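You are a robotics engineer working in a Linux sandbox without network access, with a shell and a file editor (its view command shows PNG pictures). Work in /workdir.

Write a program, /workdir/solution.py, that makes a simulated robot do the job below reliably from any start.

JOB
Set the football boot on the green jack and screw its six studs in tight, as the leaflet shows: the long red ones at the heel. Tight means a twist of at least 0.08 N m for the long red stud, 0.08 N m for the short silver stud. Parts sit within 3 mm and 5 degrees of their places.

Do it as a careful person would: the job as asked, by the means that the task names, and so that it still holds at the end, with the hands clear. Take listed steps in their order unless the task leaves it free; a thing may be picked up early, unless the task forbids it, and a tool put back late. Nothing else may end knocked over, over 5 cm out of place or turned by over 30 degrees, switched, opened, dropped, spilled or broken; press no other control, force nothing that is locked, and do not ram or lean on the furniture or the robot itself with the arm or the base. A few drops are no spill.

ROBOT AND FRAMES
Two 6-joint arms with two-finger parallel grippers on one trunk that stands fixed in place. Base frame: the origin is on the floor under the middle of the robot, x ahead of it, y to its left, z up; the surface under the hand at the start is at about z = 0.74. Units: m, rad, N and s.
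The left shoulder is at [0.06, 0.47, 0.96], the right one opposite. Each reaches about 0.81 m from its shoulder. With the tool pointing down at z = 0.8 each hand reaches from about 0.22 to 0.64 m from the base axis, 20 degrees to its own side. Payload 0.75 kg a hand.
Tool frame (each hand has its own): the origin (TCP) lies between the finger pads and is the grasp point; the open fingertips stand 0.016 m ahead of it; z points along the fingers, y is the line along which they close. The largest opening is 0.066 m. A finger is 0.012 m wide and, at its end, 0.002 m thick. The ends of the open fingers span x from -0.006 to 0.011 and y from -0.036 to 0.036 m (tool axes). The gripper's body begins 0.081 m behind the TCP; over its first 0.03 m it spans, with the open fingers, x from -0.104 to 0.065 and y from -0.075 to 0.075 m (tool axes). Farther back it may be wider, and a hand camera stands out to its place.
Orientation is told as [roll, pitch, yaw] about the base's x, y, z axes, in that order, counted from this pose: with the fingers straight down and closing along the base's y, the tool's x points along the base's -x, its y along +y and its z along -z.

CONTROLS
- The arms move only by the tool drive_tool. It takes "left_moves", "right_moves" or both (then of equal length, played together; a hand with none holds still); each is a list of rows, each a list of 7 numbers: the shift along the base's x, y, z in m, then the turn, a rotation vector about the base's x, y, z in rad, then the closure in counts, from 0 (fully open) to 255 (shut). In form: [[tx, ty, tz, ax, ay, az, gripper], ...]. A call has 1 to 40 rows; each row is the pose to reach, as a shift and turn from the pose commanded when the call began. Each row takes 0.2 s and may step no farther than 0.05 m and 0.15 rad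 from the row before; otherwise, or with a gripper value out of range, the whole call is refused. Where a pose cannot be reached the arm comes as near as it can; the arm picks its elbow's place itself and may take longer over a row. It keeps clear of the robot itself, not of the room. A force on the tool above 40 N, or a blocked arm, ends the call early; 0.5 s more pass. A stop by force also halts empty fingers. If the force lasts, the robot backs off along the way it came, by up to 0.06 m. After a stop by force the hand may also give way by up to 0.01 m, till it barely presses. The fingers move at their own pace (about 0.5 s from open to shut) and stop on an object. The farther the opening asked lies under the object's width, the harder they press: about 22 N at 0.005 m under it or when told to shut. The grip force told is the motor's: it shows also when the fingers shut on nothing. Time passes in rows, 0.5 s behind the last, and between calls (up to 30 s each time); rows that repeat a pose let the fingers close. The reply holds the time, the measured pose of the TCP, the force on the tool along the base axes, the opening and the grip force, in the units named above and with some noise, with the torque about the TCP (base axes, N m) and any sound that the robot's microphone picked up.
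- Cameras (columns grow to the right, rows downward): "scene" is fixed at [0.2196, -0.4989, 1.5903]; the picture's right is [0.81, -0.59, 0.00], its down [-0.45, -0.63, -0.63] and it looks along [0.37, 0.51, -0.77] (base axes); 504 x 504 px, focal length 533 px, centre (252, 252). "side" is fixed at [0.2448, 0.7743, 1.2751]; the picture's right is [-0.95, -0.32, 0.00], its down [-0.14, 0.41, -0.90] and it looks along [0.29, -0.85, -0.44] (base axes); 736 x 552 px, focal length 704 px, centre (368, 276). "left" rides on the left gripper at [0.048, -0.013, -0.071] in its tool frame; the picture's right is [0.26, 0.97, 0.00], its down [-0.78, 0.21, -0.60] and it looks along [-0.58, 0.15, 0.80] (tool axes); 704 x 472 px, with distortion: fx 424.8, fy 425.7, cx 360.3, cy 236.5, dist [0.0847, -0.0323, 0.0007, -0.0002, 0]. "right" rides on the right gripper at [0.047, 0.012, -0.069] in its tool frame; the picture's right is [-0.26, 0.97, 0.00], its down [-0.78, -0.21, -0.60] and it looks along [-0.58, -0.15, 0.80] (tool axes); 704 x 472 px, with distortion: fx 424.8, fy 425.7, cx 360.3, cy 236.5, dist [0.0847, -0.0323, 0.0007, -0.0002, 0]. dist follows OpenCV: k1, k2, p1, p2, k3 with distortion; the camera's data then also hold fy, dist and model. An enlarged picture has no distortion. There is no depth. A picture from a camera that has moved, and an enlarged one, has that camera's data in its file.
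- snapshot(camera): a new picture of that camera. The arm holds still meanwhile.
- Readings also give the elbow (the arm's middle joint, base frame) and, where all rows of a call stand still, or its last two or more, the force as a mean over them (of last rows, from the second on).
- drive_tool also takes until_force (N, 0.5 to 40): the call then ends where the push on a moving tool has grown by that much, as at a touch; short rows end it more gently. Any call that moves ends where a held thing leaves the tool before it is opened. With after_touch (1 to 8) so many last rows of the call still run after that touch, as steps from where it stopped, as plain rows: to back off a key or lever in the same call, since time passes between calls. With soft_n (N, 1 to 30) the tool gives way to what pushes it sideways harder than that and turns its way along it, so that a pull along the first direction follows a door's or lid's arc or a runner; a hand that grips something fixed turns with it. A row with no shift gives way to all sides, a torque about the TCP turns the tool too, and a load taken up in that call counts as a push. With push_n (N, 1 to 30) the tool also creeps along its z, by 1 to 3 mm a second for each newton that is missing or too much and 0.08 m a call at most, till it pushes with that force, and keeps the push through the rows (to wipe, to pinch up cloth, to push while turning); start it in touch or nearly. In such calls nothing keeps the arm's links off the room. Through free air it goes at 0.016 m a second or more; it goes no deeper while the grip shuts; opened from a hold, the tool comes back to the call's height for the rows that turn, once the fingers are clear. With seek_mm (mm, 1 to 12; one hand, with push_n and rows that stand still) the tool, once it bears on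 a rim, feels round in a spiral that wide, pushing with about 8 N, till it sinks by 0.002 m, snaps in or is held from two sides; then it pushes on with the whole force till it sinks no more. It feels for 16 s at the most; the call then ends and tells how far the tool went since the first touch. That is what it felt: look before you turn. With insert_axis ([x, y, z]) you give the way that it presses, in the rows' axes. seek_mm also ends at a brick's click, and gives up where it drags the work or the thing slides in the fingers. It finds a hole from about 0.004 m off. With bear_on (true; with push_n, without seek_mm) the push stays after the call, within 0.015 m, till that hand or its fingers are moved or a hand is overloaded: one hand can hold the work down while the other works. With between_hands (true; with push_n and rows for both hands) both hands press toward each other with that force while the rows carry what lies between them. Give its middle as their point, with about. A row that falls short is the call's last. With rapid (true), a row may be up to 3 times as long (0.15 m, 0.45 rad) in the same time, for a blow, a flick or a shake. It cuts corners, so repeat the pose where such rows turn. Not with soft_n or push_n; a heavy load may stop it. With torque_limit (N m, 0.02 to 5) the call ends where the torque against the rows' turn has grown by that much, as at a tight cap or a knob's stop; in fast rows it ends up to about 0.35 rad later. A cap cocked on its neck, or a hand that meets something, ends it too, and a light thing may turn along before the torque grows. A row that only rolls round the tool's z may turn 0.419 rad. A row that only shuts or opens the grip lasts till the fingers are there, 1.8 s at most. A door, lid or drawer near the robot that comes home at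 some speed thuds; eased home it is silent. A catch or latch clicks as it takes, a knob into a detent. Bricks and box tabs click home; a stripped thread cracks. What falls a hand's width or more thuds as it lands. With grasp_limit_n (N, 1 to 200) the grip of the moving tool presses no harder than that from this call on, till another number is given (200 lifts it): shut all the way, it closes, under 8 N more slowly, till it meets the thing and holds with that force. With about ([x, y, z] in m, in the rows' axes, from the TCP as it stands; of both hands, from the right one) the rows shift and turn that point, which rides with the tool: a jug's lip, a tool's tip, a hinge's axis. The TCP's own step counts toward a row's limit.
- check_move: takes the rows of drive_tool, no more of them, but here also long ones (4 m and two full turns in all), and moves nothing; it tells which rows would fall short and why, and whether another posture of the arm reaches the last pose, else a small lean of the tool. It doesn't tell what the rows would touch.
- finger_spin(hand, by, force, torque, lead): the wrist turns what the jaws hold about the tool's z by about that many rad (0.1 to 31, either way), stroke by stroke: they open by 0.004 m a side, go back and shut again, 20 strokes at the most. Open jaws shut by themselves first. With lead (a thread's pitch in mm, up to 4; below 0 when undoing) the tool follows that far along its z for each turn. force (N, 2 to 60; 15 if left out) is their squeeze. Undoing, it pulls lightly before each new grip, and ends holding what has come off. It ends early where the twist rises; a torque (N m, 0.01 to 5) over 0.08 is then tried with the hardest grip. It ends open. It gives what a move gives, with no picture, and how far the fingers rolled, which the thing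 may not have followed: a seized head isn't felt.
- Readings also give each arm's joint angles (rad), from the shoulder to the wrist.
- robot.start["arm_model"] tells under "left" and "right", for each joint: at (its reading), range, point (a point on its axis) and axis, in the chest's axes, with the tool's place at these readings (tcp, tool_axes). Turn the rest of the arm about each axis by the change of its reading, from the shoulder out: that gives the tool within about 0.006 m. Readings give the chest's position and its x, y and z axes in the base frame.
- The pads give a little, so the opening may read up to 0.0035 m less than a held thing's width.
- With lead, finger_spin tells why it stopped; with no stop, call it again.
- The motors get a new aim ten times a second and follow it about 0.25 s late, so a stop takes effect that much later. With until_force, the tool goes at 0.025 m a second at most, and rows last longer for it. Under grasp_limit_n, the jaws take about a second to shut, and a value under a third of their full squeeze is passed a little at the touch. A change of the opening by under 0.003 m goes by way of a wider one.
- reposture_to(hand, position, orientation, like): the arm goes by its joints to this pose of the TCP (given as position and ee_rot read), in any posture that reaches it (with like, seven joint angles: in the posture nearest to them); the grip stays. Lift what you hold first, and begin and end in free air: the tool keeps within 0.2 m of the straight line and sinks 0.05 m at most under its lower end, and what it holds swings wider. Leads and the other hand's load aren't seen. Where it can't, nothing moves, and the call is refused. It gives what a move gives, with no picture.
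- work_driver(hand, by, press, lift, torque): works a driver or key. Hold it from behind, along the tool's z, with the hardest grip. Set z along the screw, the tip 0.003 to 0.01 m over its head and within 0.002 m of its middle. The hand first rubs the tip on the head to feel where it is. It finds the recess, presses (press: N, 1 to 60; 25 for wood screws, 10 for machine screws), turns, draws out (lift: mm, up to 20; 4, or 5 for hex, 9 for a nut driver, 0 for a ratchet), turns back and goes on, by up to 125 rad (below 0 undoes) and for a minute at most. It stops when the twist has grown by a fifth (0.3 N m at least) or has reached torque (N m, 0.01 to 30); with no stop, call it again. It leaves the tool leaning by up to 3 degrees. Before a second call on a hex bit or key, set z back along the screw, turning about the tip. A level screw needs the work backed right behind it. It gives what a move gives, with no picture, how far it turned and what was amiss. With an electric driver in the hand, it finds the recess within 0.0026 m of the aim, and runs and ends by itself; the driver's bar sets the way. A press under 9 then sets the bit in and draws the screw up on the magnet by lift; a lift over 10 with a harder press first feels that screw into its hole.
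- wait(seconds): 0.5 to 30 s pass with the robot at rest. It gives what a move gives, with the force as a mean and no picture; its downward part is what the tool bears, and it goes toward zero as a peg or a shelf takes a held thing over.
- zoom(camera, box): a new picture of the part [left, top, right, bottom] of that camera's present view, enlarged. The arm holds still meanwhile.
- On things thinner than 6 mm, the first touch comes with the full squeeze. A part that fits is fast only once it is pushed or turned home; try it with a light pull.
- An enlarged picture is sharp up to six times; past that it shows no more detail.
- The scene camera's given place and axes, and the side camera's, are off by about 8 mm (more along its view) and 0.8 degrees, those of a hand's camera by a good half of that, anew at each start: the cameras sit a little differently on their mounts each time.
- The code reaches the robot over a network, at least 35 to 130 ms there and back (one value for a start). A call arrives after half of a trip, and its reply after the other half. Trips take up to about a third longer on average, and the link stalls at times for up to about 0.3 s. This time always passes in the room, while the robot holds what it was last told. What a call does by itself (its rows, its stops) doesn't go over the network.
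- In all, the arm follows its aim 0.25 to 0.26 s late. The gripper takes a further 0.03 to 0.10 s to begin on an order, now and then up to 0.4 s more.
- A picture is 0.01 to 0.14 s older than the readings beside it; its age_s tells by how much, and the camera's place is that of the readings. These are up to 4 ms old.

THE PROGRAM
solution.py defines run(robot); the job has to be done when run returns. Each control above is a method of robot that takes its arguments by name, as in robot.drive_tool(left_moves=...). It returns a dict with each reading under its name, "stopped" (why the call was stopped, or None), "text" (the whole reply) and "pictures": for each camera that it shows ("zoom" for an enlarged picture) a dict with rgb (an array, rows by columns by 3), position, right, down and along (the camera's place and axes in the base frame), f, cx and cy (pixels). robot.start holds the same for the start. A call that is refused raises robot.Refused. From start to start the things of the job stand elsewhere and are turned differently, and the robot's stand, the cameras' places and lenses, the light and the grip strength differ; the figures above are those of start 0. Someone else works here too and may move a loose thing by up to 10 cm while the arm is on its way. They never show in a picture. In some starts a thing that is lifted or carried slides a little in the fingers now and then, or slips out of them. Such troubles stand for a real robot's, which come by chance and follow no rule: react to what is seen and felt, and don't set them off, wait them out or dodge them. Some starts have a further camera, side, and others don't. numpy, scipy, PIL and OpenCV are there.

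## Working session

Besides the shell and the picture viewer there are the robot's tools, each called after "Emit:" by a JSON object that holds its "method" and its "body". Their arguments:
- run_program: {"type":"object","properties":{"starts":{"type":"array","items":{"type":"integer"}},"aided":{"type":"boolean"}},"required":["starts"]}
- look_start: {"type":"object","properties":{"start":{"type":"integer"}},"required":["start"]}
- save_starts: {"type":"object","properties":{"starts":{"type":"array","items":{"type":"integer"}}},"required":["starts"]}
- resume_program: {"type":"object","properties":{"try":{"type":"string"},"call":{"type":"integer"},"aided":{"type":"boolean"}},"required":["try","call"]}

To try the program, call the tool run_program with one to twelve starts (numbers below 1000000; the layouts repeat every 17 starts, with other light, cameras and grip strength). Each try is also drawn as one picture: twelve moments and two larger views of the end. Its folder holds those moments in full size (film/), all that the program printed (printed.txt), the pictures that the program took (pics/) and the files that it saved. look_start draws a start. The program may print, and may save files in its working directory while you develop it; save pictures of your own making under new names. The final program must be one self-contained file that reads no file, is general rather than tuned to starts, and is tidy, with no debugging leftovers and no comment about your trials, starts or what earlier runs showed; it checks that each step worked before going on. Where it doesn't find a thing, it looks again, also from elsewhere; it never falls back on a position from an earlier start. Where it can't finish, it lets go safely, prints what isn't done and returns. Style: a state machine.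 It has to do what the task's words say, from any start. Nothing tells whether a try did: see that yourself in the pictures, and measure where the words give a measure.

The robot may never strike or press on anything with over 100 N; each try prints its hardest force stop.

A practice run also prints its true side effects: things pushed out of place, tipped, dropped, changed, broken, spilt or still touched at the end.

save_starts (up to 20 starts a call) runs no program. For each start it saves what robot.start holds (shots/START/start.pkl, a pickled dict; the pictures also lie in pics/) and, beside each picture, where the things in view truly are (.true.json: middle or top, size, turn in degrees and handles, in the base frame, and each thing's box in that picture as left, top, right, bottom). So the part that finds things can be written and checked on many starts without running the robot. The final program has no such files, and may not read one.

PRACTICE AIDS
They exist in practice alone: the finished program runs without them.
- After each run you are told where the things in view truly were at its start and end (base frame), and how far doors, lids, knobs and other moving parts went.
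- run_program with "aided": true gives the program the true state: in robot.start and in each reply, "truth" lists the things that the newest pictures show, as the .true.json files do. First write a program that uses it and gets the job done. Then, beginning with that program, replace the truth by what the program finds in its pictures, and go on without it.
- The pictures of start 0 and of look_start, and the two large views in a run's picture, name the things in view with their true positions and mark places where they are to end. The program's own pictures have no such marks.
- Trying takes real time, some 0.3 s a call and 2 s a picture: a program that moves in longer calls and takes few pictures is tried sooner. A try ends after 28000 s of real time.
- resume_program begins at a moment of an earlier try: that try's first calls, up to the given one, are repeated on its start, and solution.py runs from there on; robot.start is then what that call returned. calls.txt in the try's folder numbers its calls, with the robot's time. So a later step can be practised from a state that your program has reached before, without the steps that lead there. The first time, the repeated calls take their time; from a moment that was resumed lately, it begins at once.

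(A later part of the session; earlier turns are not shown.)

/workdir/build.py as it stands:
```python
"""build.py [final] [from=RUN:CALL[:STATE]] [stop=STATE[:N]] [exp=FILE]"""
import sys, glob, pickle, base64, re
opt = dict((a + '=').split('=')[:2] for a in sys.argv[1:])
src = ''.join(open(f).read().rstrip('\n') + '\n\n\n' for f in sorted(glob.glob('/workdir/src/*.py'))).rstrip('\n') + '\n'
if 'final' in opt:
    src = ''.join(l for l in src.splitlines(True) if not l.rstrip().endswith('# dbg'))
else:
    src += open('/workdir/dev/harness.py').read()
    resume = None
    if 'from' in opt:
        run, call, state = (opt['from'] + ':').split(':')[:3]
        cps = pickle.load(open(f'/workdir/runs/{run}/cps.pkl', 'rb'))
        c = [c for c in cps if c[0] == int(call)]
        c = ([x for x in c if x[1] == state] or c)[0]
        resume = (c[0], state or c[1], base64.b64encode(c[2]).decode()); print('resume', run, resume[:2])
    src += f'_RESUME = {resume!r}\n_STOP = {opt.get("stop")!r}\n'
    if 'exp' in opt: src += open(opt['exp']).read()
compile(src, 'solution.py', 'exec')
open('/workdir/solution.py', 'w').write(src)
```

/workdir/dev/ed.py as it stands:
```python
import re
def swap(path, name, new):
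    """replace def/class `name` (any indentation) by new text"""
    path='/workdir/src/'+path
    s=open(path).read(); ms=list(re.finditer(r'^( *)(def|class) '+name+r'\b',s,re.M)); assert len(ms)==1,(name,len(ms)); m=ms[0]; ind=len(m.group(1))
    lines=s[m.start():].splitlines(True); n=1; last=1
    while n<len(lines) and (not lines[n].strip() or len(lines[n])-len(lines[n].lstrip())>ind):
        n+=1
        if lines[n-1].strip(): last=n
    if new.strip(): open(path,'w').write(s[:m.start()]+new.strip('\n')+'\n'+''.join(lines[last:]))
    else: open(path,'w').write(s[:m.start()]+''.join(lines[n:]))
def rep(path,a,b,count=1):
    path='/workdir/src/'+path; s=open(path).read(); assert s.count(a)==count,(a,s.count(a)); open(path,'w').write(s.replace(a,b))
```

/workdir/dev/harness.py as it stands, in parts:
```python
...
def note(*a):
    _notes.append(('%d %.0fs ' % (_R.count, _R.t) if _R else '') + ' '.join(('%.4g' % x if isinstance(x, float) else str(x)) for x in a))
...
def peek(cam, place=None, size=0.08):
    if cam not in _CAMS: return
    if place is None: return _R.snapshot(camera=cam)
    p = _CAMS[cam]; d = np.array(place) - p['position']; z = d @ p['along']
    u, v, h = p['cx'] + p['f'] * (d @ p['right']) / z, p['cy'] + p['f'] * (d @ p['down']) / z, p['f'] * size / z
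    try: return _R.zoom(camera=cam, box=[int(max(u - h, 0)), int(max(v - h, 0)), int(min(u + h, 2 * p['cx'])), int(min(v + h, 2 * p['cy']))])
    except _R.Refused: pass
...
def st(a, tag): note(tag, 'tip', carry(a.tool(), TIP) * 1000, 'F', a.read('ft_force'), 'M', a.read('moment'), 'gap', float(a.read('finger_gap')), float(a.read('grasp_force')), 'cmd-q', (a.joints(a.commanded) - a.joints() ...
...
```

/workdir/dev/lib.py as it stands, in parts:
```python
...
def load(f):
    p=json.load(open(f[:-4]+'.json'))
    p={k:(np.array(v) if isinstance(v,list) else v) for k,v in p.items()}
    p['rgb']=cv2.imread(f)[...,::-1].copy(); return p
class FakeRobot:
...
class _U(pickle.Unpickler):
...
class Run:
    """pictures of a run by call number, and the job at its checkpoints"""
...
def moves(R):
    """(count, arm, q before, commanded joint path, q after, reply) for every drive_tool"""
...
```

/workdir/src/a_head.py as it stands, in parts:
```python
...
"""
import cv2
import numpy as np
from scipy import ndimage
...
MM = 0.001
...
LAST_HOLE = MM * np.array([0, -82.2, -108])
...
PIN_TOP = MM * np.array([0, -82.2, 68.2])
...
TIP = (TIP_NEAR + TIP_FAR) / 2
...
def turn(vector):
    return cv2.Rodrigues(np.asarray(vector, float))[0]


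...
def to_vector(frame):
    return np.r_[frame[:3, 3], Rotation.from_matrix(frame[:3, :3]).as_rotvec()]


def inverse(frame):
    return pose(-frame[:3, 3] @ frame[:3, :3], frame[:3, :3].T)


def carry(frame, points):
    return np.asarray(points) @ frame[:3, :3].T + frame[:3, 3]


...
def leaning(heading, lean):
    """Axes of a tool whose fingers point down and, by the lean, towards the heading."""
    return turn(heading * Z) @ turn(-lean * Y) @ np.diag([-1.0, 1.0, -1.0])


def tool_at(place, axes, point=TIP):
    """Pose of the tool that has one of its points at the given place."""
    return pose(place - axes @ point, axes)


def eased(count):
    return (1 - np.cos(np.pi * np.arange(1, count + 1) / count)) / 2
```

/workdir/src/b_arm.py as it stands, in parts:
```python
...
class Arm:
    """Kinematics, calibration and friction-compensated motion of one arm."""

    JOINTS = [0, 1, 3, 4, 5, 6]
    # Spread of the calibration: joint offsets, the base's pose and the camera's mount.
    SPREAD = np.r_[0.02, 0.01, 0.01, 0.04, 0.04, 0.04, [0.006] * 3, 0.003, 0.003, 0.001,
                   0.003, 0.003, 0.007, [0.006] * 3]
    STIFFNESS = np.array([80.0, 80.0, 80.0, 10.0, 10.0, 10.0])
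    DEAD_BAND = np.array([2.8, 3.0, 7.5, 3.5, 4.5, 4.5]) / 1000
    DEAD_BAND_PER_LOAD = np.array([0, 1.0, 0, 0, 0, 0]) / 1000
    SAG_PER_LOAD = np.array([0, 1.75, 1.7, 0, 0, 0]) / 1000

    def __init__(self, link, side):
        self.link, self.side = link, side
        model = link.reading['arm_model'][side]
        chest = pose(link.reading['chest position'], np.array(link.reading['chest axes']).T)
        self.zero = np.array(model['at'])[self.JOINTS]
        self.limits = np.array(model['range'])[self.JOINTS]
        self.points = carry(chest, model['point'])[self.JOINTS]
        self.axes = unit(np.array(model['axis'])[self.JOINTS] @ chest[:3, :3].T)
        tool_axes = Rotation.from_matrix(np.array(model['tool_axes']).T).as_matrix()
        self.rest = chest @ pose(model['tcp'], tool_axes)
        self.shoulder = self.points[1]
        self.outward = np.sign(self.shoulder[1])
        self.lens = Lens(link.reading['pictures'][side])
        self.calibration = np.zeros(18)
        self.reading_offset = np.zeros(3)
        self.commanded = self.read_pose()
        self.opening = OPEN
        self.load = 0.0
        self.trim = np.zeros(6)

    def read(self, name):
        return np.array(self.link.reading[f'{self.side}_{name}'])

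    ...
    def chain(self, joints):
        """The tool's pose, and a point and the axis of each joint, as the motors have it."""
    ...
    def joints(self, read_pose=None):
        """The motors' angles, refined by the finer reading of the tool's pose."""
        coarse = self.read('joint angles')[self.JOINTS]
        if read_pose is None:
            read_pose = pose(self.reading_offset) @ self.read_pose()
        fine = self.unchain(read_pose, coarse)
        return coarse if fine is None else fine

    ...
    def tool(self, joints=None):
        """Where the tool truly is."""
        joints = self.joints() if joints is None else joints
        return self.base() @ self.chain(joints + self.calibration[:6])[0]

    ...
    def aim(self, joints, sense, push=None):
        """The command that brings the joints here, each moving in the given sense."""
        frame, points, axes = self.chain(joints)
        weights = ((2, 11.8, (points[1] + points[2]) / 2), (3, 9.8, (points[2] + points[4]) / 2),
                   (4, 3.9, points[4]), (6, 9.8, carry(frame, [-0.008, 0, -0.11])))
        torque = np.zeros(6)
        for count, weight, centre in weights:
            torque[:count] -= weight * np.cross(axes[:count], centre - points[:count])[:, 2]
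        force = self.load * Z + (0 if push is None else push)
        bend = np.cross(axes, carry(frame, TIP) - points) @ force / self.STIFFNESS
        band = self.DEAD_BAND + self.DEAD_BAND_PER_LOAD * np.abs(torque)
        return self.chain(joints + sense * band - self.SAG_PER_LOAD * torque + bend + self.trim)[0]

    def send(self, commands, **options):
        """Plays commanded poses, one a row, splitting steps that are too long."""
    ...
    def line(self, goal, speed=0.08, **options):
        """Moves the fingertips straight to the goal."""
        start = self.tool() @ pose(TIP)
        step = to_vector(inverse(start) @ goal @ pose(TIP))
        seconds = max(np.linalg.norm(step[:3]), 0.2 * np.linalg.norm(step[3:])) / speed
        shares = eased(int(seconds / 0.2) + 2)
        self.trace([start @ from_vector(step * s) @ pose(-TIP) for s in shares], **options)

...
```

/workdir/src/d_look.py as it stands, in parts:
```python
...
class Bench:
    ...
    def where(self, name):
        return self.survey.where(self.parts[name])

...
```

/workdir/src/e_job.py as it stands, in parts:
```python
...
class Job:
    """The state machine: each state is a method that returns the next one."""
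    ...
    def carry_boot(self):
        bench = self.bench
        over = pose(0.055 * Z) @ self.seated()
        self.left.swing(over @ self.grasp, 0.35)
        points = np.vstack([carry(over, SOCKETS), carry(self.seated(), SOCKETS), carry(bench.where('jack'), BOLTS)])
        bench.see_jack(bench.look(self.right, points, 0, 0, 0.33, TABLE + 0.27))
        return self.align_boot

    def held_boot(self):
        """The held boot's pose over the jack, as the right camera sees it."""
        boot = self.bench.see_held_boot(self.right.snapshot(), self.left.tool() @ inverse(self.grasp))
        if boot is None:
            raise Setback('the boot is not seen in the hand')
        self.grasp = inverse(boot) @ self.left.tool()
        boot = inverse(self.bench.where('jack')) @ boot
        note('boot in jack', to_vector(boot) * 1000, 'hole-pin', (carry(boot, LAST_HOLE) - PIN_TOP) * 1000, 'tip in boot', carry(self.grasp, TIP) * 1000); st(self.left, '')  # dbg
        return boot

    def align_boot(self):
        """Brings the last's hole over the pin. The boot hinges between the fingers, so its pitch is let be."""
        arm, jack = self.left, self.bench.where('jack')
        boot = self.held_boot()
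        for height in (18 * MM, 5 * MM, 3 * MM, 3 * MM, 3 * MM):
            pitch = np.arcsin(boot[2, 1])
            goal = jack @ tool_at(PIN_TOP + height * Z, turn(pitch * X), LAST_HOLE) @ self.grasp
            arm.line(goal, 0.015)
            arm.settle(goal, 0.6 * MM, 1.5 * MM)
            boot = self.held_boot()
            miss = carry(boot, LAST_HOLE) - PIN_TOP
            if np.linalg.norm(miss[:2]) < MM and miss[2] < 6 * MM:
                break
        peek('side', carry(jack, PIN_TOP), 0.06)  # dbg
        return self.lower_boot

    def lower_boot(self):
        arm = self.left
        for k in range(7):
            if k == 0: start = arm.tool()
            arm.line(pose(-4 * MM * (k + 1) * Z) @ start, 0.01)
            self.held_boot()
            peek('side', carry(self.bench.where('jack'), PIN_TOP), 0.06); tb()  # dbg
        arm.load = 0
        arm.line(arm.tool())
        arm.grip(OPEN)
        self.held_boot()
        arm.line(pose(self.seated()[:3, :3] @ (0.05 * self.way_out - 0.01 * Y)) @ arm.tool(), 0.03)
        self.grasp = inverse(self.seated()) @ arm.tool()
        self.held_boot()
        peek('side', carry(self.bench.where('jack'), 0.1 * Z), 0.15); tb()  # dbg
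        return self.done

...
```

View /workdir/tmp/a.png

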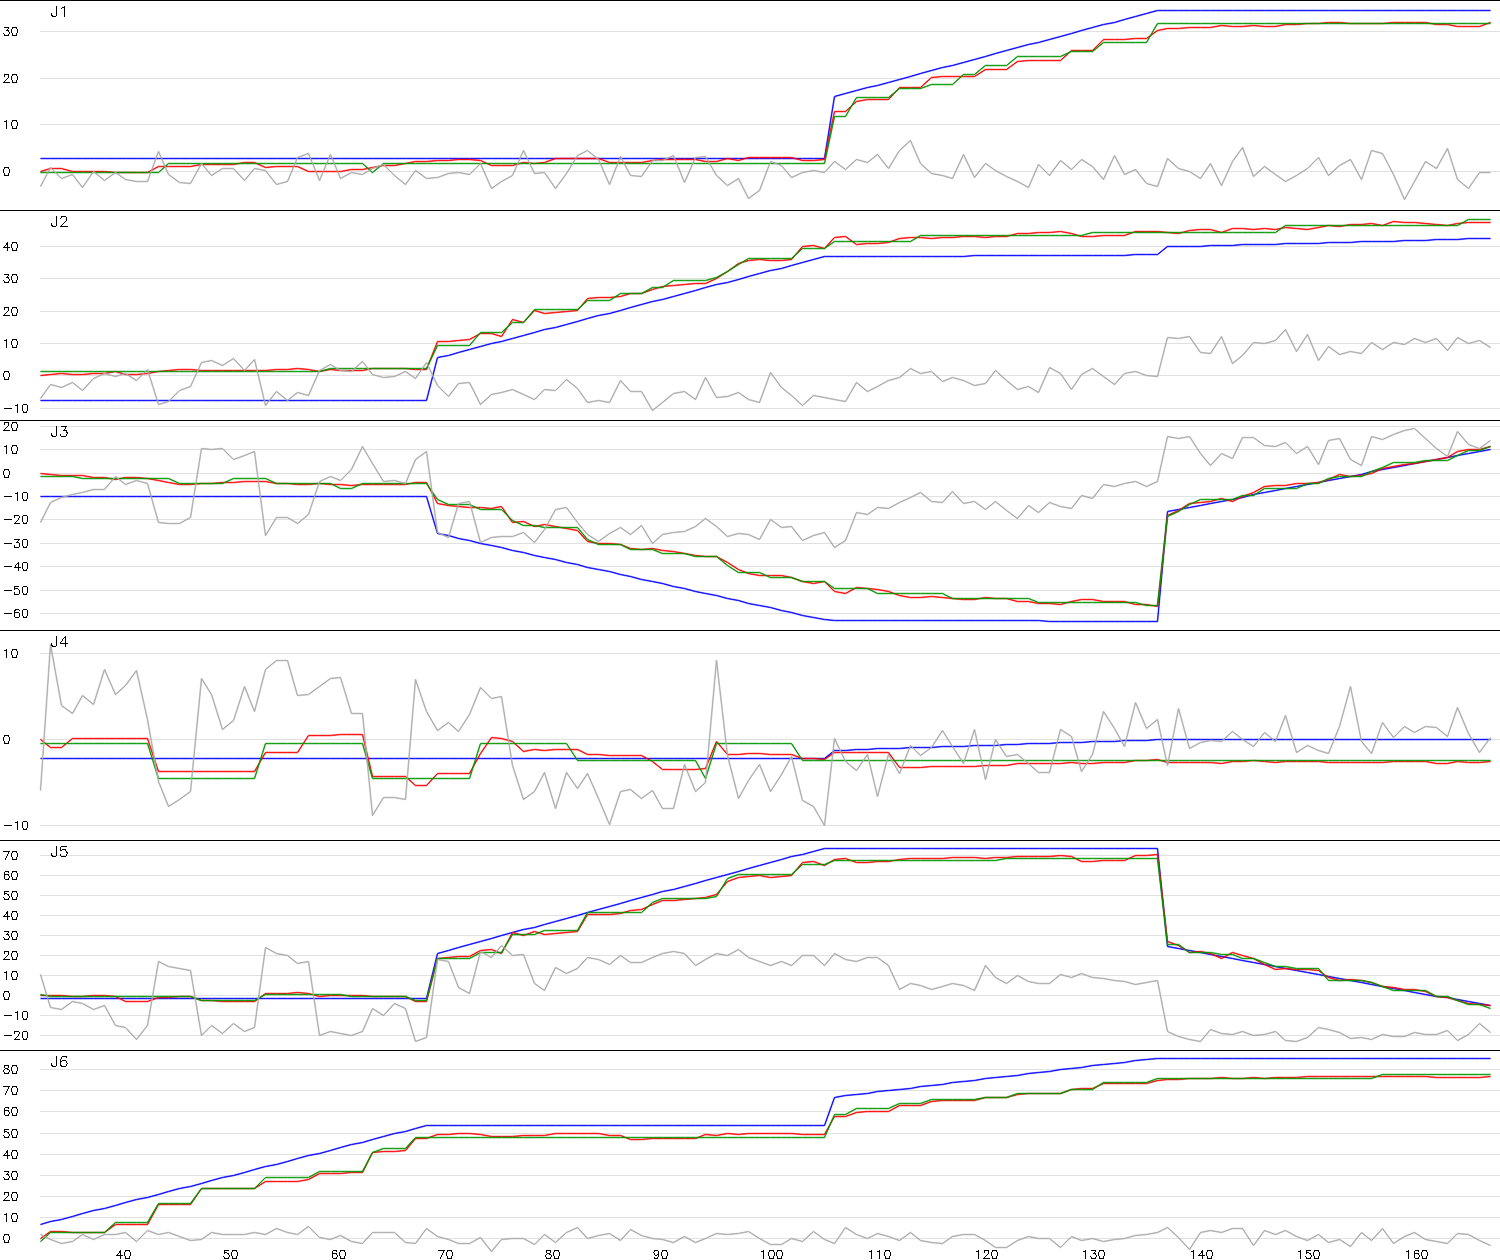

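```bash
cd /workdir && cat > tmp/t1.py <<'EOF'
exec(open('/workdir/dev/lib.py').read())
M=moves(Run('016_start2'))
for c,a,q0,qc,q,r in M:
    C=a.chain(qc[-1])[0]; e=Rotation.from_matrix(C[:3,:3]@leaning(0,0)).as_euler('xyz')
    if c<80 or 105<c<138: print(c,'%.1f'%r['time'],np.round(C[1,3]*1000,2),np.round(e[1:]*1000,1),np.round(np.array(r['left_position'])*1000,1),np.round(np.array(r['left_ee_rot'])*1000).astype(int),np.round(np.array(r['left_joint angles'])[a.JOINTS]*1000).astype(int))
EOF
python tmp/t1.py
```

```text
33 51.9 470.0 [ 0. 20.] [ 417.6  470.2 1044.2] [-2 19 16] [  -2    9 1614    2 1539   12]
34 52.7 470.0 [ 0.  21.3] [ 417.7  470.2 1044.3] [-1 19 19] [  -2    9 1614    2 1538   16]
35 53.5 470.0 [ 0.  22.6] [ 417.8  470.2 1044.3] [-1 19 19] [  -2    9 1614    2 1538   16]
36 54.4 470.0 [ 0.  23.9] [ 417.9  470.2 1044.4] [-2 18 19] [  -2    9 1614    2 1538   16]
37 55.2 470.0 [ 0.  25.2] [ 417.9  470.2 1044.4] [-2 18 19] [  -2    9 1613    2 1538   16]
38 56.0 470.0 [ 0.  26.5] [ 418.   470.2 1044.5] [-2 18 19] [  -2    9 1613    2 1538   16]
39 56.8 470.0 [ 0.  27.8] [ 418.   470.2 1044.5] [-2 18 19] [  -2    9 1613    2 1538   16]
40 57.5 470.0 [ 0.  29.1] [ 418.4  470.3 1044.6] [-2 17 23] [  -2    9 1613    2 1538   21]
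41 58.3 470.0 [ 0.  30.4] [ 418.5  470.3 1044.6] [-2 15 23] [  -2    9 1613    2 1538   21]
42 59.1 470.0 [ 0.  31.7] [ 418.5  470.3 1044.6] [-2 15 23] [  -2    9 1613    2 1538   21]
43 59.9 470.0 [ 0. 33.] [ 418.6  470.3 1044.6] [-2 15 23] [  -2    9 1613    2 1538   21]
44 60.7 470.0 [ 0.  34.3] [ 418.6  470.6 1044.7] [ 2 16 31] [  -2    9 1613   -2 1538   30]
45 61.5 470.0 [ 0.  35.6] [ 418.7  470.6 1044.8] [ 2 16 31] [   0    9 1613   -2 1538   30]
46 62.3 470.0 [ 0.  36.9] [ 418.8  470.6 1044.9] [ 2 16 31] [   0    9 1611   -2 1538   30]
47 63.1 470.0 [ 0.  38.2] [ 418.8  470.6 1044.9] [ 2 16 31] [   0    9 1611   -2 1538   30]
48 63.9 470.0 [ 0.  39.5] [ 419.1  470.4 1044.9] [ 2 14 38] [   0    9 1611   -2 1536   37]
49 64.7 470.0 [ 0.  40.8] [ 419.1  470.4 1044.9] [ 2 14 38] [   0    9 1611   -2 1536   37]
50 65.5 470.0 [ 0.  42.1] [ 419.1  470.4 1044.8] [ 2 14 38] [   0    9 1611   -2 1536   37]
51 66.3 470.0 [ 0.  43.4] [ 419.1  470.4 1044.8] [ 2 14 38] [   0    9 1613   -2 1536   37]
52 67.1 470.0 [ 0.  44.7] [ 419.1  470.3 1044.7] [ 2 14 38] [   0    9 1613   -2 1536   37]
53 67.8 470.0 [ 0. 46.] [ 419.1  470.3 1044.7] [ 2 14 38] [   0    9 1613   -2 1536   37]
54 68.6 470.0 [ 0.  47.3] [ 418.3  470.2 1044.7] [ 0 18 42] [   0    9 1613    2 1539   42]
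55 69.4 470.0 [ 0.  48.6] [ 418.4  470.1 1044.8] [ 0 18 42] [   0    9 1611    2 1539   42]
56 70.3 470.0 [ 0.  49.9] [ 418.4  470.1 1044.8] [ 0 18 42] [   0    9 1611    2 1539   42]
57 71.0 470.0 [ 0.  51.2] [ 418.5  470.1 1044.9] [ 0 18 42] [   0    9 1611    2 1539   42]
58 71.8 470.0 [ 0.  52.5] [ 418.6  470.1 1045. ] [-2 17 44] [   0    9 1611    2 1539   42]
59 72.6 470.0 [ 0.  53.8] [ 418.7  470.1 1045. ] [-2 16 47] [   0    9 1611    2 1539   45]
60 73.4 470.0 [ 0.  55.1] [ 418.8  470.1 1045. ] [-2 16 47] [   0   10 1611    2 1539   45]
61 74.2 470.0 [ 0.  56.4] [ 418.8  470.1 1045. ] [-2 16 47] [   0   10 1609    2 1539   45]
62 75.0 470.0 [ 0.  57.7] [ 418.8  470.  1045.1] [-2 16 47] [   0   10 1609    2 1538   45]
63 75.8 470.0 [ 0. 59.] [ 418.8  470.  1045. ] [-2 16 47] [   0   10 1611    2 1538   45]
64 76.6 470.0 [ 0.  60.3] [ 418.9  470.8 1044.8] [ 3 16 56] [  -2   10 1611   -2 1538   54]
65 77.4 470.0 [ 0.  61.6] [ 418.9  470.6 1044.8] [ 3 16 56] [   0   10 1611   -2 1538   56]
66 78.2 470.0 [ 0.  62.9] [ 418.9  470.6 1044.8] [ 3 16 56] [   0   10 1611   -2 1538   56]
67 79.0 470.0 [ 0.  64.2] [ 418.9  470.5 1044.8] [ 3 16 56] [   0   10 1611   -2 1538   56]
68 79.8 470.0 [ 0.  65.5] [ 419.2  470.5 1044.7] [ 4 14 61] [   0   10 1611   -2 1536   61]
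69 80.5 470.0 [ 0.  66.8] [ 419.2  470.5 1044.6] [ 4 14 61] [   0   10 1611   -2 1536   61]
70 81.3 470.0 [20.  66.8] [ 417.6  470.2 1044.3] [ 4 35 63] [   0   17 1604   -2 1557   61]
71 82.1 470.0 [21.3 66.8] [ 417.6  470.2 1044.5] [ 4 35 63] [   0   17 1602   -2 1557   61]
72 82.9 470.0 [22.5 66.8] [ 417.7  470.1 1044.6] [ 4 35 63] [   0   17 1602   -2 1557   61]
73 83.7 470.0 [23.8 66.8] [ 417.8  470.1 1044.6] [ 4 35 63] [   0   17 1602   -2 1557   61]
74 84.5 470.0 [25.1 66.8] [ 417.3  469.7 1044. ] [ 2 40 63] [   0   21 1600    2 1560   61]
75 85.3 470.0 [26.4 66.8] [ 417.4  469.7 1044.1] [ 0 40 63] [   0   21 1600    2 1560   61]
76 86.1 470.0 [27.7 66.8] [ 417.5  469.7 1044.2] [ 0 38 63] [   0   21 1600    2 1560   61]
77 86.9 470.0 [29.  66.8] [ 417.3  469.8 1044.3] [ 1 47 63] [   0   24 1595    2 1569   61]
78 87.7 470.0 [30.3 66.8] [ 417.4  469.8 1044.5] [ 2 45 63] [   0   24 1593    2 1569   61]
79 88.5 470.0 [31.6 66.8] [ 417.7  469.8 1043.8] [ 2 49 63] [   0   28 1593    2 1569   61]
106 109.9 470.0 [66.7 66.9] [ 417.8  469.8 1044.2] [ 5 77 63] [   0   47 1569    0 1604   61]
107 110.7 465.0 [66.7 66.9] [ 418.4  465.9 1044.3] [ 5 79 61] [  10   49 1566    0 1606   72]
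108 111.5 464.77 [66.7 66.9] [ 418.5  465.9 1044.4] [ 5 79 61] [  10   49 1566    0 1606   72]
109 112.3 464.54 [66.7 66.9] [ 418.2  465.1 1044.5] [ 5 77 61] [  14   49 1566    0 1606   75]
110 113.1 464.31 [66.7 66.9] [ 418.3  465.  1044.5] [ 5 77 61] [  14   49 1566    0 1606   75]
111 113.8 464.08 [66.7 66.9] [ 418.3  465.  1044.6] [ 5 77 61] [  14   49 1564    0 1606   75]
112 114.6 463.85 [66.7 66.9] [ 418.4  465.  1044.7] [ 5 77 61] [  14   49 1564    0 1606   75]
113 115.4 463.62 [66.7 66.9] [ 418.7  464.4 1044.8] [ 7 77 61] [  16   49 1564    0 1606   77]
114 116.2 463.39 [66.7 66.9] [ 418.8  464.4 1044.9] [ 7 77 61] [  16   49 1564    0 1606   77]
115 117.0 463.16 [66.7 66.9] [ 418.8  464.4 1044.9] [ 7 77 61] [  16   51 1564    0 1606   77]
116 117.8 462.93 [66.7 66.9] [ 418.7  463.6 1045. ] [ 7 77 61] [  17   51 1564    0 1606   79]
117 118.6 462.7 [66.7 66.9] [ 418.8  463.5 1045. ] [ 7 77 61] [  17   51 1564    0 1606   79]
118 119.4 462.47 [66.7 66.9] [ 418.8  463.5 1045.1] [ 7 77 61] [  17   51 1562    0 1606   79]
119 120.2 462.24 [66.7 66.9] [ 418.9  463.5 1045.1] [ 7 77 61] [  19   51 1562    0 1606   79]
120 121.0 462.01 [66.7 66.9] [ 418.9  463.5 1045.1] [ 7 77 61] [  19   51 1562    0 1606   79]
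121 121.8 461.78 [66.7 66.9] [ 418.8  462.9 1044.9] [ 7 77 61] [  21   51 1562    0 1606   80]
122 122.5 461.55 [66.7 66.9] [ 418.9  462.9 1045. ] [ 7 77 61] [  21   51 1562    0 1606   80]
123 123.3 461.32 [66.7 66.9] [ 418.9  462.9 1045. ] [ 7 77 61] [  21   51 1562    0 1607   80]
124 124.1 461.09 [66.7 66.9] [ 419.1  462.3 1045.1] [ 7 77 61] [  23   51 1562    0 1607   82]
125 124.9 460.86 [66.7 66.9] [ 419.1  462.2 1045.1] [ 7 77 61] [  23   51 1562    0 1607   82]
126 125.7 460.63 [66.7 66.9] [ 419.2  462.2 1045.2] [ 7 77 61] [  23   51 1560    0 1607   82]
127 126.5 460.4 [66.7 66.9] [ 419.2  462.2 1045.2] [ 7 77 61] [  23   51 1560    0 1607   82]
128 127.3 460.17 [66.7 66.9] [ 419.3  462.2 1045.2] [ 7 77 61] [  23   51 1560    0 1607   82]
129 128.1 459.94 [66.7 66.9] [ 419.1  461.4 1045.1] [ 7 77 61] [  24   51 1560    0 1607   84]
130 128.9 459.71 [66.7 66.9] [ 419.2  461.4 1045.1] [ 7 75 61] [  24   51 1560    0 1607   84]
131 129.7 459.48 [66.7 66.9] [ 419.2  461.4 1045.1] [ 7 75 61] [  24   52 1560    0 1607   84]
132 130.5 459.25 [66.7 66.9] [ 419.3  460.5 1045.2] [ 7 75 61] [  26   52 1560    0 1607   87]
133 131.3 459.02 [66.7 66.9] [ 419.3  460.5 1045.2] [ 7 75 61] [  26   52 1560    0 1607   87]
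134 132.1 458.79 [66.7 66.9] [ 419.3  460.5 1045.2] [ 7 75 61] [  26   52 1560    0 1607   87]
135 132.8 458.56 [66.7 66.9] [ 419.3  460.4 1045.2] [ 7 77 61] [  26   52 1560    0 1607   87]
136 133.6 458.33 [66.7 66.9] [ 419.3  460.4 1045.2] [ 7 77 61] [  26   52 1559    0 1607   87]
137 134.4 458.1 [66.7 66.9] [ 419.3  459.8 1045.4] [ 7 77 61] [  30   52 1559    0 1607   89]
```

```bash
cd /workdir
python - <<'EOF'
exec(open('/workdir/dev/ed.py').read())
swap('b_arm.py','settle','''
    def nudge(self, goal):
        """Moves towards a near goal by the fewest joints that will do, and learns their friction."""
        start = self.joints()
        frame, points, axes = self.chain(start + self.calibration[:6])
        slope = np.vstack([np.cross(axes, carry(frame, TIP) - points).T, 0.05 * axes.T])
        miss = np.r_[self.miss(goal), 0.05 * to_vector(goal @ inverse(self.tool()))[3:]]
        steps = [np.linalg.lstsq(slope * used, miss, rcond=1e-6)[0] * used for used in product((0, 1), repeat=6)]
        step = min(steps[1:], key=lambda s: np.sum((slope @ s - miss) ** 2) + np.sum(self.UNSTEADINESS[s != 0] ** 2))
        sense = np.sign(step)
        shares = [*eased(int(np.abs(step).max() / 0.01) + 2), 1, 1]
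        self.send([self.aim(start + share * step, sense) for share in shares] + [self.aim(start + step, 0)])
        short = np.clip(start + step - self.joints(), -0.006, 0.006) * np.abs(sense) * self.LEARNING
        note('nudge', miss[:3] * 1000, 'step', step * 1000, 'short', (start + step - self.joints()) * 1000)  # dbg
        self.trim = np.clip(self.trim + short, -self.TRIM_RANGE, self.TRIM_RANGE)
        self.extra_band = np.clip(self.extra_band + sense * short, -self.TRIM_RANGE, self.TRIM_RANGE)

    def settle(self, goal, across=0.7 * MM, height=MM, tries=8):
        """Nudges until the fingertips rest at the goal; tells whether they do."""
        for left in range(tries, -1, -1):
            miss = self.miss(goal)
            if np.linalg.norm(miss[:2]) < across and abs(miss[2]) < height:
                return True
            if left:
                self.nudge(goal)
        return False
''')
rep('b_arm.py',"        self.trim = np.zeros(6)\n","        self.trim, self.extra_band = np.zeros((2, 6))\n")
rep('b_arm.py',"self.DEAD_BAND_PER_LOAD * np.abs(torque)\n","self.DEAD_BAND_PER_LOAD * (np.abs(torque) + self.load) + self.extra_band\n")
rep('b_arm.py',"    STIFFNESS = np.array([80.0, 80.0, 80.0, 10.0, 10.0, 10.0])\n","    STIFFNESS = np.array([80.0, 80.0, 80.0, 30.0, 40.0, 20.0])\n")
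rep('b_arm.py',"0, 0, 0]) / 1000\n\n","0, 0, 0]) / 1000\n    UNSTEADINESS = np.array([0.3, 0.4, 0.5, 0.5, 0.4, 0.3]) * MM\n    LEARNING = np.array([0.25, 0.35, 0.2, 0.1, 0.1, 0.1])\n    TRIM_RANGE = np.array([2, 8, 4, 2, 3, 2]) / 1000\n\n")
rep('a_head.py',"import cv2\n","from itertools import product\n\nimport cv2\n")
swap('e_job.py','align_boot','''
    def align_boot(self):
        """Brings the last's hole over the pin. The boot hinges between the fingers, so its pitch is let be."""
        arm, jack = self.left, self.bench.where('jack')
        boot = self.held_boot()
        for height in (18 * MM, 6 * MM, 2 * MM, 0, 0, -MM, -MM, -2 * MM, -2 * MM, -2 * MM, -3 * MM, -3 * MM, -3 * MM):
            pitch = np.arcsin(boot[2, 1])
            goal = jack @ tool_at(PIN_TOP + height * Z, turn(pitch * X), LAST_HOLE) @ self.grasp
            if height > 3 * MM:
                arm.line(goal, 0.015)
            if height > 0:
                arm.settle(goal, 0.7 * MM, 1.5 * MM)
            else:
                arm.nudge(goal)
            boot = self.held_boot()
            if (carry(boot, LAST_HOLE) - PIN_TOP)[2] < -2.5 * MM:
                break
        peek('side', carry(jack, PIN_TOP), 0.06)  # dbg
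        return self.lower_boot
''')
rep('e_job.py',"for k in range(7):","for k in range(4):")
rep('e_job.py',"; st(self.left, '')  # dbg","  # dbg")
EOF
python build.py from=013_start0:48
```

```text
resume 013_start0 (48, 'align_boot')
```

Emit:
{"method": "resume_program", "body": {"try": "013_start0", "call": 48, "aided": true}}

```text
start 0: the program ran to its end; ended at 83 s after 1 calls; force stops 0; side effects: boot is still touched; picture: runs/017_start0/film.png
truly, at the start (base frame, m): football boot middle [0.568, 0.277, 0.816], turned -147.0 degrees; long red stud middle [0.53, -0.338, 0.767], turned -119.0 degrees; long red stud middle [0.622, -0.274, 0.767], turned -119.0 degrees; short silver stud middle [0.579, -0.25, 0.764], turned -119.0 degrees; short silver stud middle [0.554, -0.294, 0.764], turned -119.0 degrees; short silver stud middle [0.598, -0.318, 0.764], turned -119.0 degrees; short silver stud middle [0.574, -0.362, 0.764], turned -119.0 degrees; stud block middle [0.576, -0.306, 0.75], turned -119.0 degrees; carrying board middle [0.568, 0.277, 0.787], turned -147.0 degrees
truly, at the end (base frame, m): football boot middle [0.565, -0.024, 0.907], turned -177.0 degrees; long red stud middle [0.53, -0.338, 0.767], turned -119.0 degrees; long red stud middle [0.622, -0.274, 0.767], turned -119.0 degrees; short silver stud middle [0.579, -0.25, 0.764], turned -119.0 degrees; short silver stud middle [0.554, -0.294, 0.764], turned -119.0 degrees; short silver stud middle [0.598, -0.318, 0.764], turned -119.0 degrees; short silver stud middle [0.574, -0.362, 0.764], turned -119.0 degrees; leaflet middle [0.839, -0.111, 0.873], turned -97.0 degrees; carrying board middle [0.568, 0.277, 0.787], turned -147.0 degrees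; stud block middle [0.576, -0.306, 0.75], turned -119.0 degrees
^^^^^^^^^^^^^^^^^^^^^^^^^^^^^^^^^^^^^^^
  File "solution.py", line 303, in trace
    self.follow(path[1:], **options)
    ~~~~~~~~~~~^^^^^^^^^^^^^^^^^^^^^
  File "solution.py", line 293, in follow
    commands.append(self.aim(path[k], sense, push))
                    ~~~~~~~~^^^^^^^^^^^^^^^^^^^^^^
  File "solution.py", line 263, in aim
    band = self.DEAD_BAND + self.DEAD_BAND_PER_LOAD * (np.abs(torque) + self.load) + self.extra_band
                                                                                     ^^^^^^^^^^^^^^^
AttributeError: 'Arm' object has no attribute 'extra_band'
```

```bash
cd /workdir && python - <<'EOF'
s=open('build.py').read()
s=s.replace("        resume = (c[0], state or c[1], base64.b64encode(c[2]).decode());","""        G = {'__name__': 'lib'}; exec(open('/workdir/dev/lib.py').read(), G); c = (c[0], c[1], G['refresh'](c[2]))
        resume = (c[0], state or c[1], base64.b64encode(c[2]).decode());""")
open('build.py','w').write(s)
EOF
cat >> dev/lib.py <<'EOF'
def refresh(blob):
    job,cams=_U(io.BytesIO(zlib.decompress(blob))).load(); new=Job(FakeRobot(pickle.load(open('/workdir/shots/0/start.pkl','rb'))))
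    job.link.robot=new.link.robot
    for a,b in ((job,new),(job.left,new.left),(job.right,new.right),(job.bench,new.bench),(job.bench.survey,new.bench.survey),(job.link,new.link)):
        for k,v in b.__dict__.items(): a.__dict__.setdefault(k,v)
    class P(pickle.Pickler):
        def persistent_id(s,o):
            if isinstance(o,FakeRobot): return 'robot'
            if isinstance(o,type) and globals().get(o.__name__) is o and o.__module__==Job.__module__: return 'class '+o.__name__
    b=io.BytesIO(); P(b).dump((job,cams)); return zlib.compress(b.getvalue())
EOF
python build.py from=013_start0:48; cat > dev/n.sh <<'EOF'
#!/bin/bash
# n.sh [count] [from-pattern] [drop-pattern]: notes of the latest runs
cd /workdir; for R in $(ls runs | sort | tail -${1:-1}); do echo "### $R"; sed -n "/${2:-.}/,\$p" runs/$R/notes.txt | grep -Ev "${3:-^$}" | sed -E 's/ +/ /g' | cut -c1-200; done
EOF
chmod +x dev/n.sh
```

```text
resume 013_start0 (48, 'align_boot')
```

Emit:
{"method": "resume_program", "body": {"try": "013_start0", "call": 48, "aided": true}}

```text
start 0: the program ran to its end; ended at 111 s after 17 calls; force stops 1, the hardest at 40 N; side effects: boot is still touched; picture: runs/018_start0/film.png
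truly, at the start (base frame, m): football boot middle [0.568, 0.277, 0.816], turned -147.0 degrees; long red stud middle [0.53, -0.338, 0.767], turned -119.0 degrees; long red stud middle [0.622, -0.274, 0.767], turned -119.0 degrees; short silver stud middle [0.579, -0.25, 0.764], turned -119.0 degrees; short silver stud middle [0.554, -0.294, 0.764], turned -119.0 degrees; short silver stud middle [0.598, -0.318, 0.764], turned -119.0 degrees; short silver stud middle [0.574, -0.362, 0.764], turned -119.0 degrees; stud block middle [0.576, -0.306, 0.75], turned -119.0 degrees; carrying board middle [0.568, 0.277, 0.787], turned -147.0 degrees
truly, at the end (base frame, m): football boot middle [0.559, -0.013, 0.853], turned -179.0 degrees; long red stud middle [0.53, -0.338, 0.767], turned -119.0 degrees; long red stud middle [0.622, -0.274, 0.767], turned -119.0 degrees; short silver stud middle [0.579, -0.25, 0.764], turned -119.0 degrees; short silver stud middle [0.554, -0.294, 0.764], turned -119.0 degrees; short silver stud middle [0.598, -0.318, 0.764], turned -119.0 degrees; short silver stud middle [0.574, -0.362, 0.764], turned -119.0 degrees; leaflet middle [0.839, -0.111, 0.873], turned -97.0 degrees; carrying board middle [0.568, 0.277, 0.787], turned -147.0 degrees; stud block middle [0.576, -0.306, 0.75], turned -119.0 degrees
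^^^^^^^^
  File "solution.py", line 355, in settle
    self.nudge(goal)
    ~~~~~~~~~~^^^^^^
  File "solution.py", line 342, in nudge
    self.send([self.aim(start + share * step, sense) for share in shares] + [self.aim(start + step, 0)])
    ~~~~~~~~~^^^^^^^^^^^^^^^^^^^^^^^^^^^^^^^^^^^^^^^^^^^^^^^^^^^^^^^^^^^^^^^^^^^^^^^^^^^^^^^^^^^^^^^^^^^
  File "solution.py", line 283, in send
    raise Setback(reply['stopped'])
<run_path>.Setback: stopped in row 3 (left hand): the force on the tool passed its limit at 40 N (the readings are from after the stop); the commanded pose is now the measured one
```

```bash
cd /workdir && dev/n.sh 1 . "held boot"
```

```text
### 018_start0
48 83s ===== align_boot
49 83s boot in jack [ 1.13 3.22 222.06 18.32 83.52 60.52] hole-pin [-3.03 5.09 44.55] tip in boot [ -4.81 -11.1 -20.93]
51 88s nudge [ 0.9 0.19 -3.38] step [-3.77 7.16 0. 12.53 -2.51 0. ] short [ -2.72 0.87 -20.03 2.2 11.1 6.94]
52 90s nudge [ 1.81 -0.31 6.73] step [ -2.12 0. -18.99 0. 10.39 9.14] short [ 1.35 2.56 -13.97 2.72 5.55 5.86]
53 92s nudge [ 0.02 -2.09 3.66] step [ 2.52 -0. -8.99 0. 0. 7.05] short [-2.95 0.34 3.63 6.2 1.14 4.2 ]
54 94s nudge [ 0.07 1.16 -1.09] step [-1.81 1.08 -0. 0. 4.21 9.35] short [ 1.08 1.8 2.35 5.8 -5.15 -2.8 ]
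55 95s nudge [-0.39 -1.39 -1.15] step [ 0. 3.46 -0. 9.55 -2.94 0. ] short [-0.74 1.15 -1.32 4.07 1.64 -0.1 ]
56 95s boot in jack [ 0.33 -3.04 195.53 18.31 2.65 8.71] hole-pin [ 0.75 -1.05 17.85] tip in boot [ -5.31 -10.42 -20.65]
58 99s nudge [-0.7 -0.39 -2.77] step [1.07 4.09 0. 0. 0. 6.56] short [ 0.97 0.13 8.53 3.94 -1.89 5.57]
59 101s nudge [-1.69 -0.21 -2.94] step [ 1.23 3.72 0. 0. 4.96 10.11] short [ 0.84 5.65 -0.01 5.88 -4.29 0.58]
60 102s nudge [-0.31 -1.3 -2.9 ] step [ 0. 6.12 -0. 9.38 -3.93 0. ] short [ 0.71 3.65 15.15 6.59 -9.5 -3.65]
61 104s nudge [-1.4 -0.15 -7.11] step [ 1.46 10.48 0. 0. 0. 0. ] short [-0.98 3.33 3.14 3.69 -6.48 -0.72]
62 106s nudge [ 0.54 0.24 -2.6 ] step [-0.53 4.12 0. 0. -2.55 0. ] short [-0.45 -6.95 -4.6 5.05 5.69 1.91]
63 108s nudge [-0.3 -0.83 6.61] step [-2.32 -8.04 0. 14.09 3.18 0. ] short [ -1.17 -6.59 -16.1 -3.4 9.31 9.91]
64 110s nudge [ 1.8 -0.37 9.79] step [ -0.86 -14.08 0. 0. -2.8 0. ] short [ -0.59 -13.95 -1.26 3.27 3.94 3.06]
65 111s STOPPED stopped in row 3 (left hand): the force on the tool passed its limit at 40 N (the readings are from after the stop); the commanded pose is now the measured one
65 111s Traceback (most recent call last):
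 File "solution.py", line 1154, in run
 else: job.run(getattr(job, _RESUME[1]))
 ~~~~~~~^^^^^^^^^^^^^^^^^^^^^^^^^^
 File "solution.py", line 941, in run
 state = state()
 File "solution.py", line 1056, in align_boot
 arm.settle(goal, 0.7 * MM, 1.5 * MM)
 ~~~~~~~~~~^^^^^^^^^^^^^^^^^^^^^^^^^^
 File "solution.py", line 355, in settle
 self.nudge(goal)
 ~~~~~~~~~~^^^^^^
 File "solution.py", line 342, in nudge
 self.send([self.aim(start + share * step, sense) for share in shares] + [self.aim(start + step, 0)])
 ~~~~~~~~~^^^^^^^^^^^^^^^^^^^^^^^^^^^^^^^^^^^^^^^^^^^^^^^^^^^^^^^^^^^^^^^^^^^^^^^^^^^^^^^^^^^^^^^^^^^
 File "solution.py", line 283, in send
 raise Setback(reply['stopped'])
<run_path>.Setback: stopped in row 3 (left hand): the force on the tool passed its limit at 40 N (the readings are from after the stop); the commanded pose is now the measured one
```

```bash
cd /workdir && wc -l src/*.py dev/*.py build.py && ls runs
```

```text
  127 src/a_head.py
  251 src/b_arm.py
  403 src/c_see.py
  145 src/d_look.py
  162 src/e_job.py
   26 dev/arm0.py
   28 dev/base.py
    7 dev/cam.py
   13 dev/ed.py
   77 dev/harness.py
   27 dev/kin.py
   75 dev/lib.py
   17 dev/off.py
   17 dev/plotq.py
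    7 dev/show.py
   20 build.py
 1402 total
002_start1
003_start1
004_start0
005_start0
006_start1
006_start13
006_start15
006_start3
006_start5
006_start7
007_start11
007_start12
007_start2
009_start0
009_start2
010_start0
010_start2
011_start0
012_start0
013_start0
013_start2
014_start2
015_start2
016_start2
017_start0
018_start0
```

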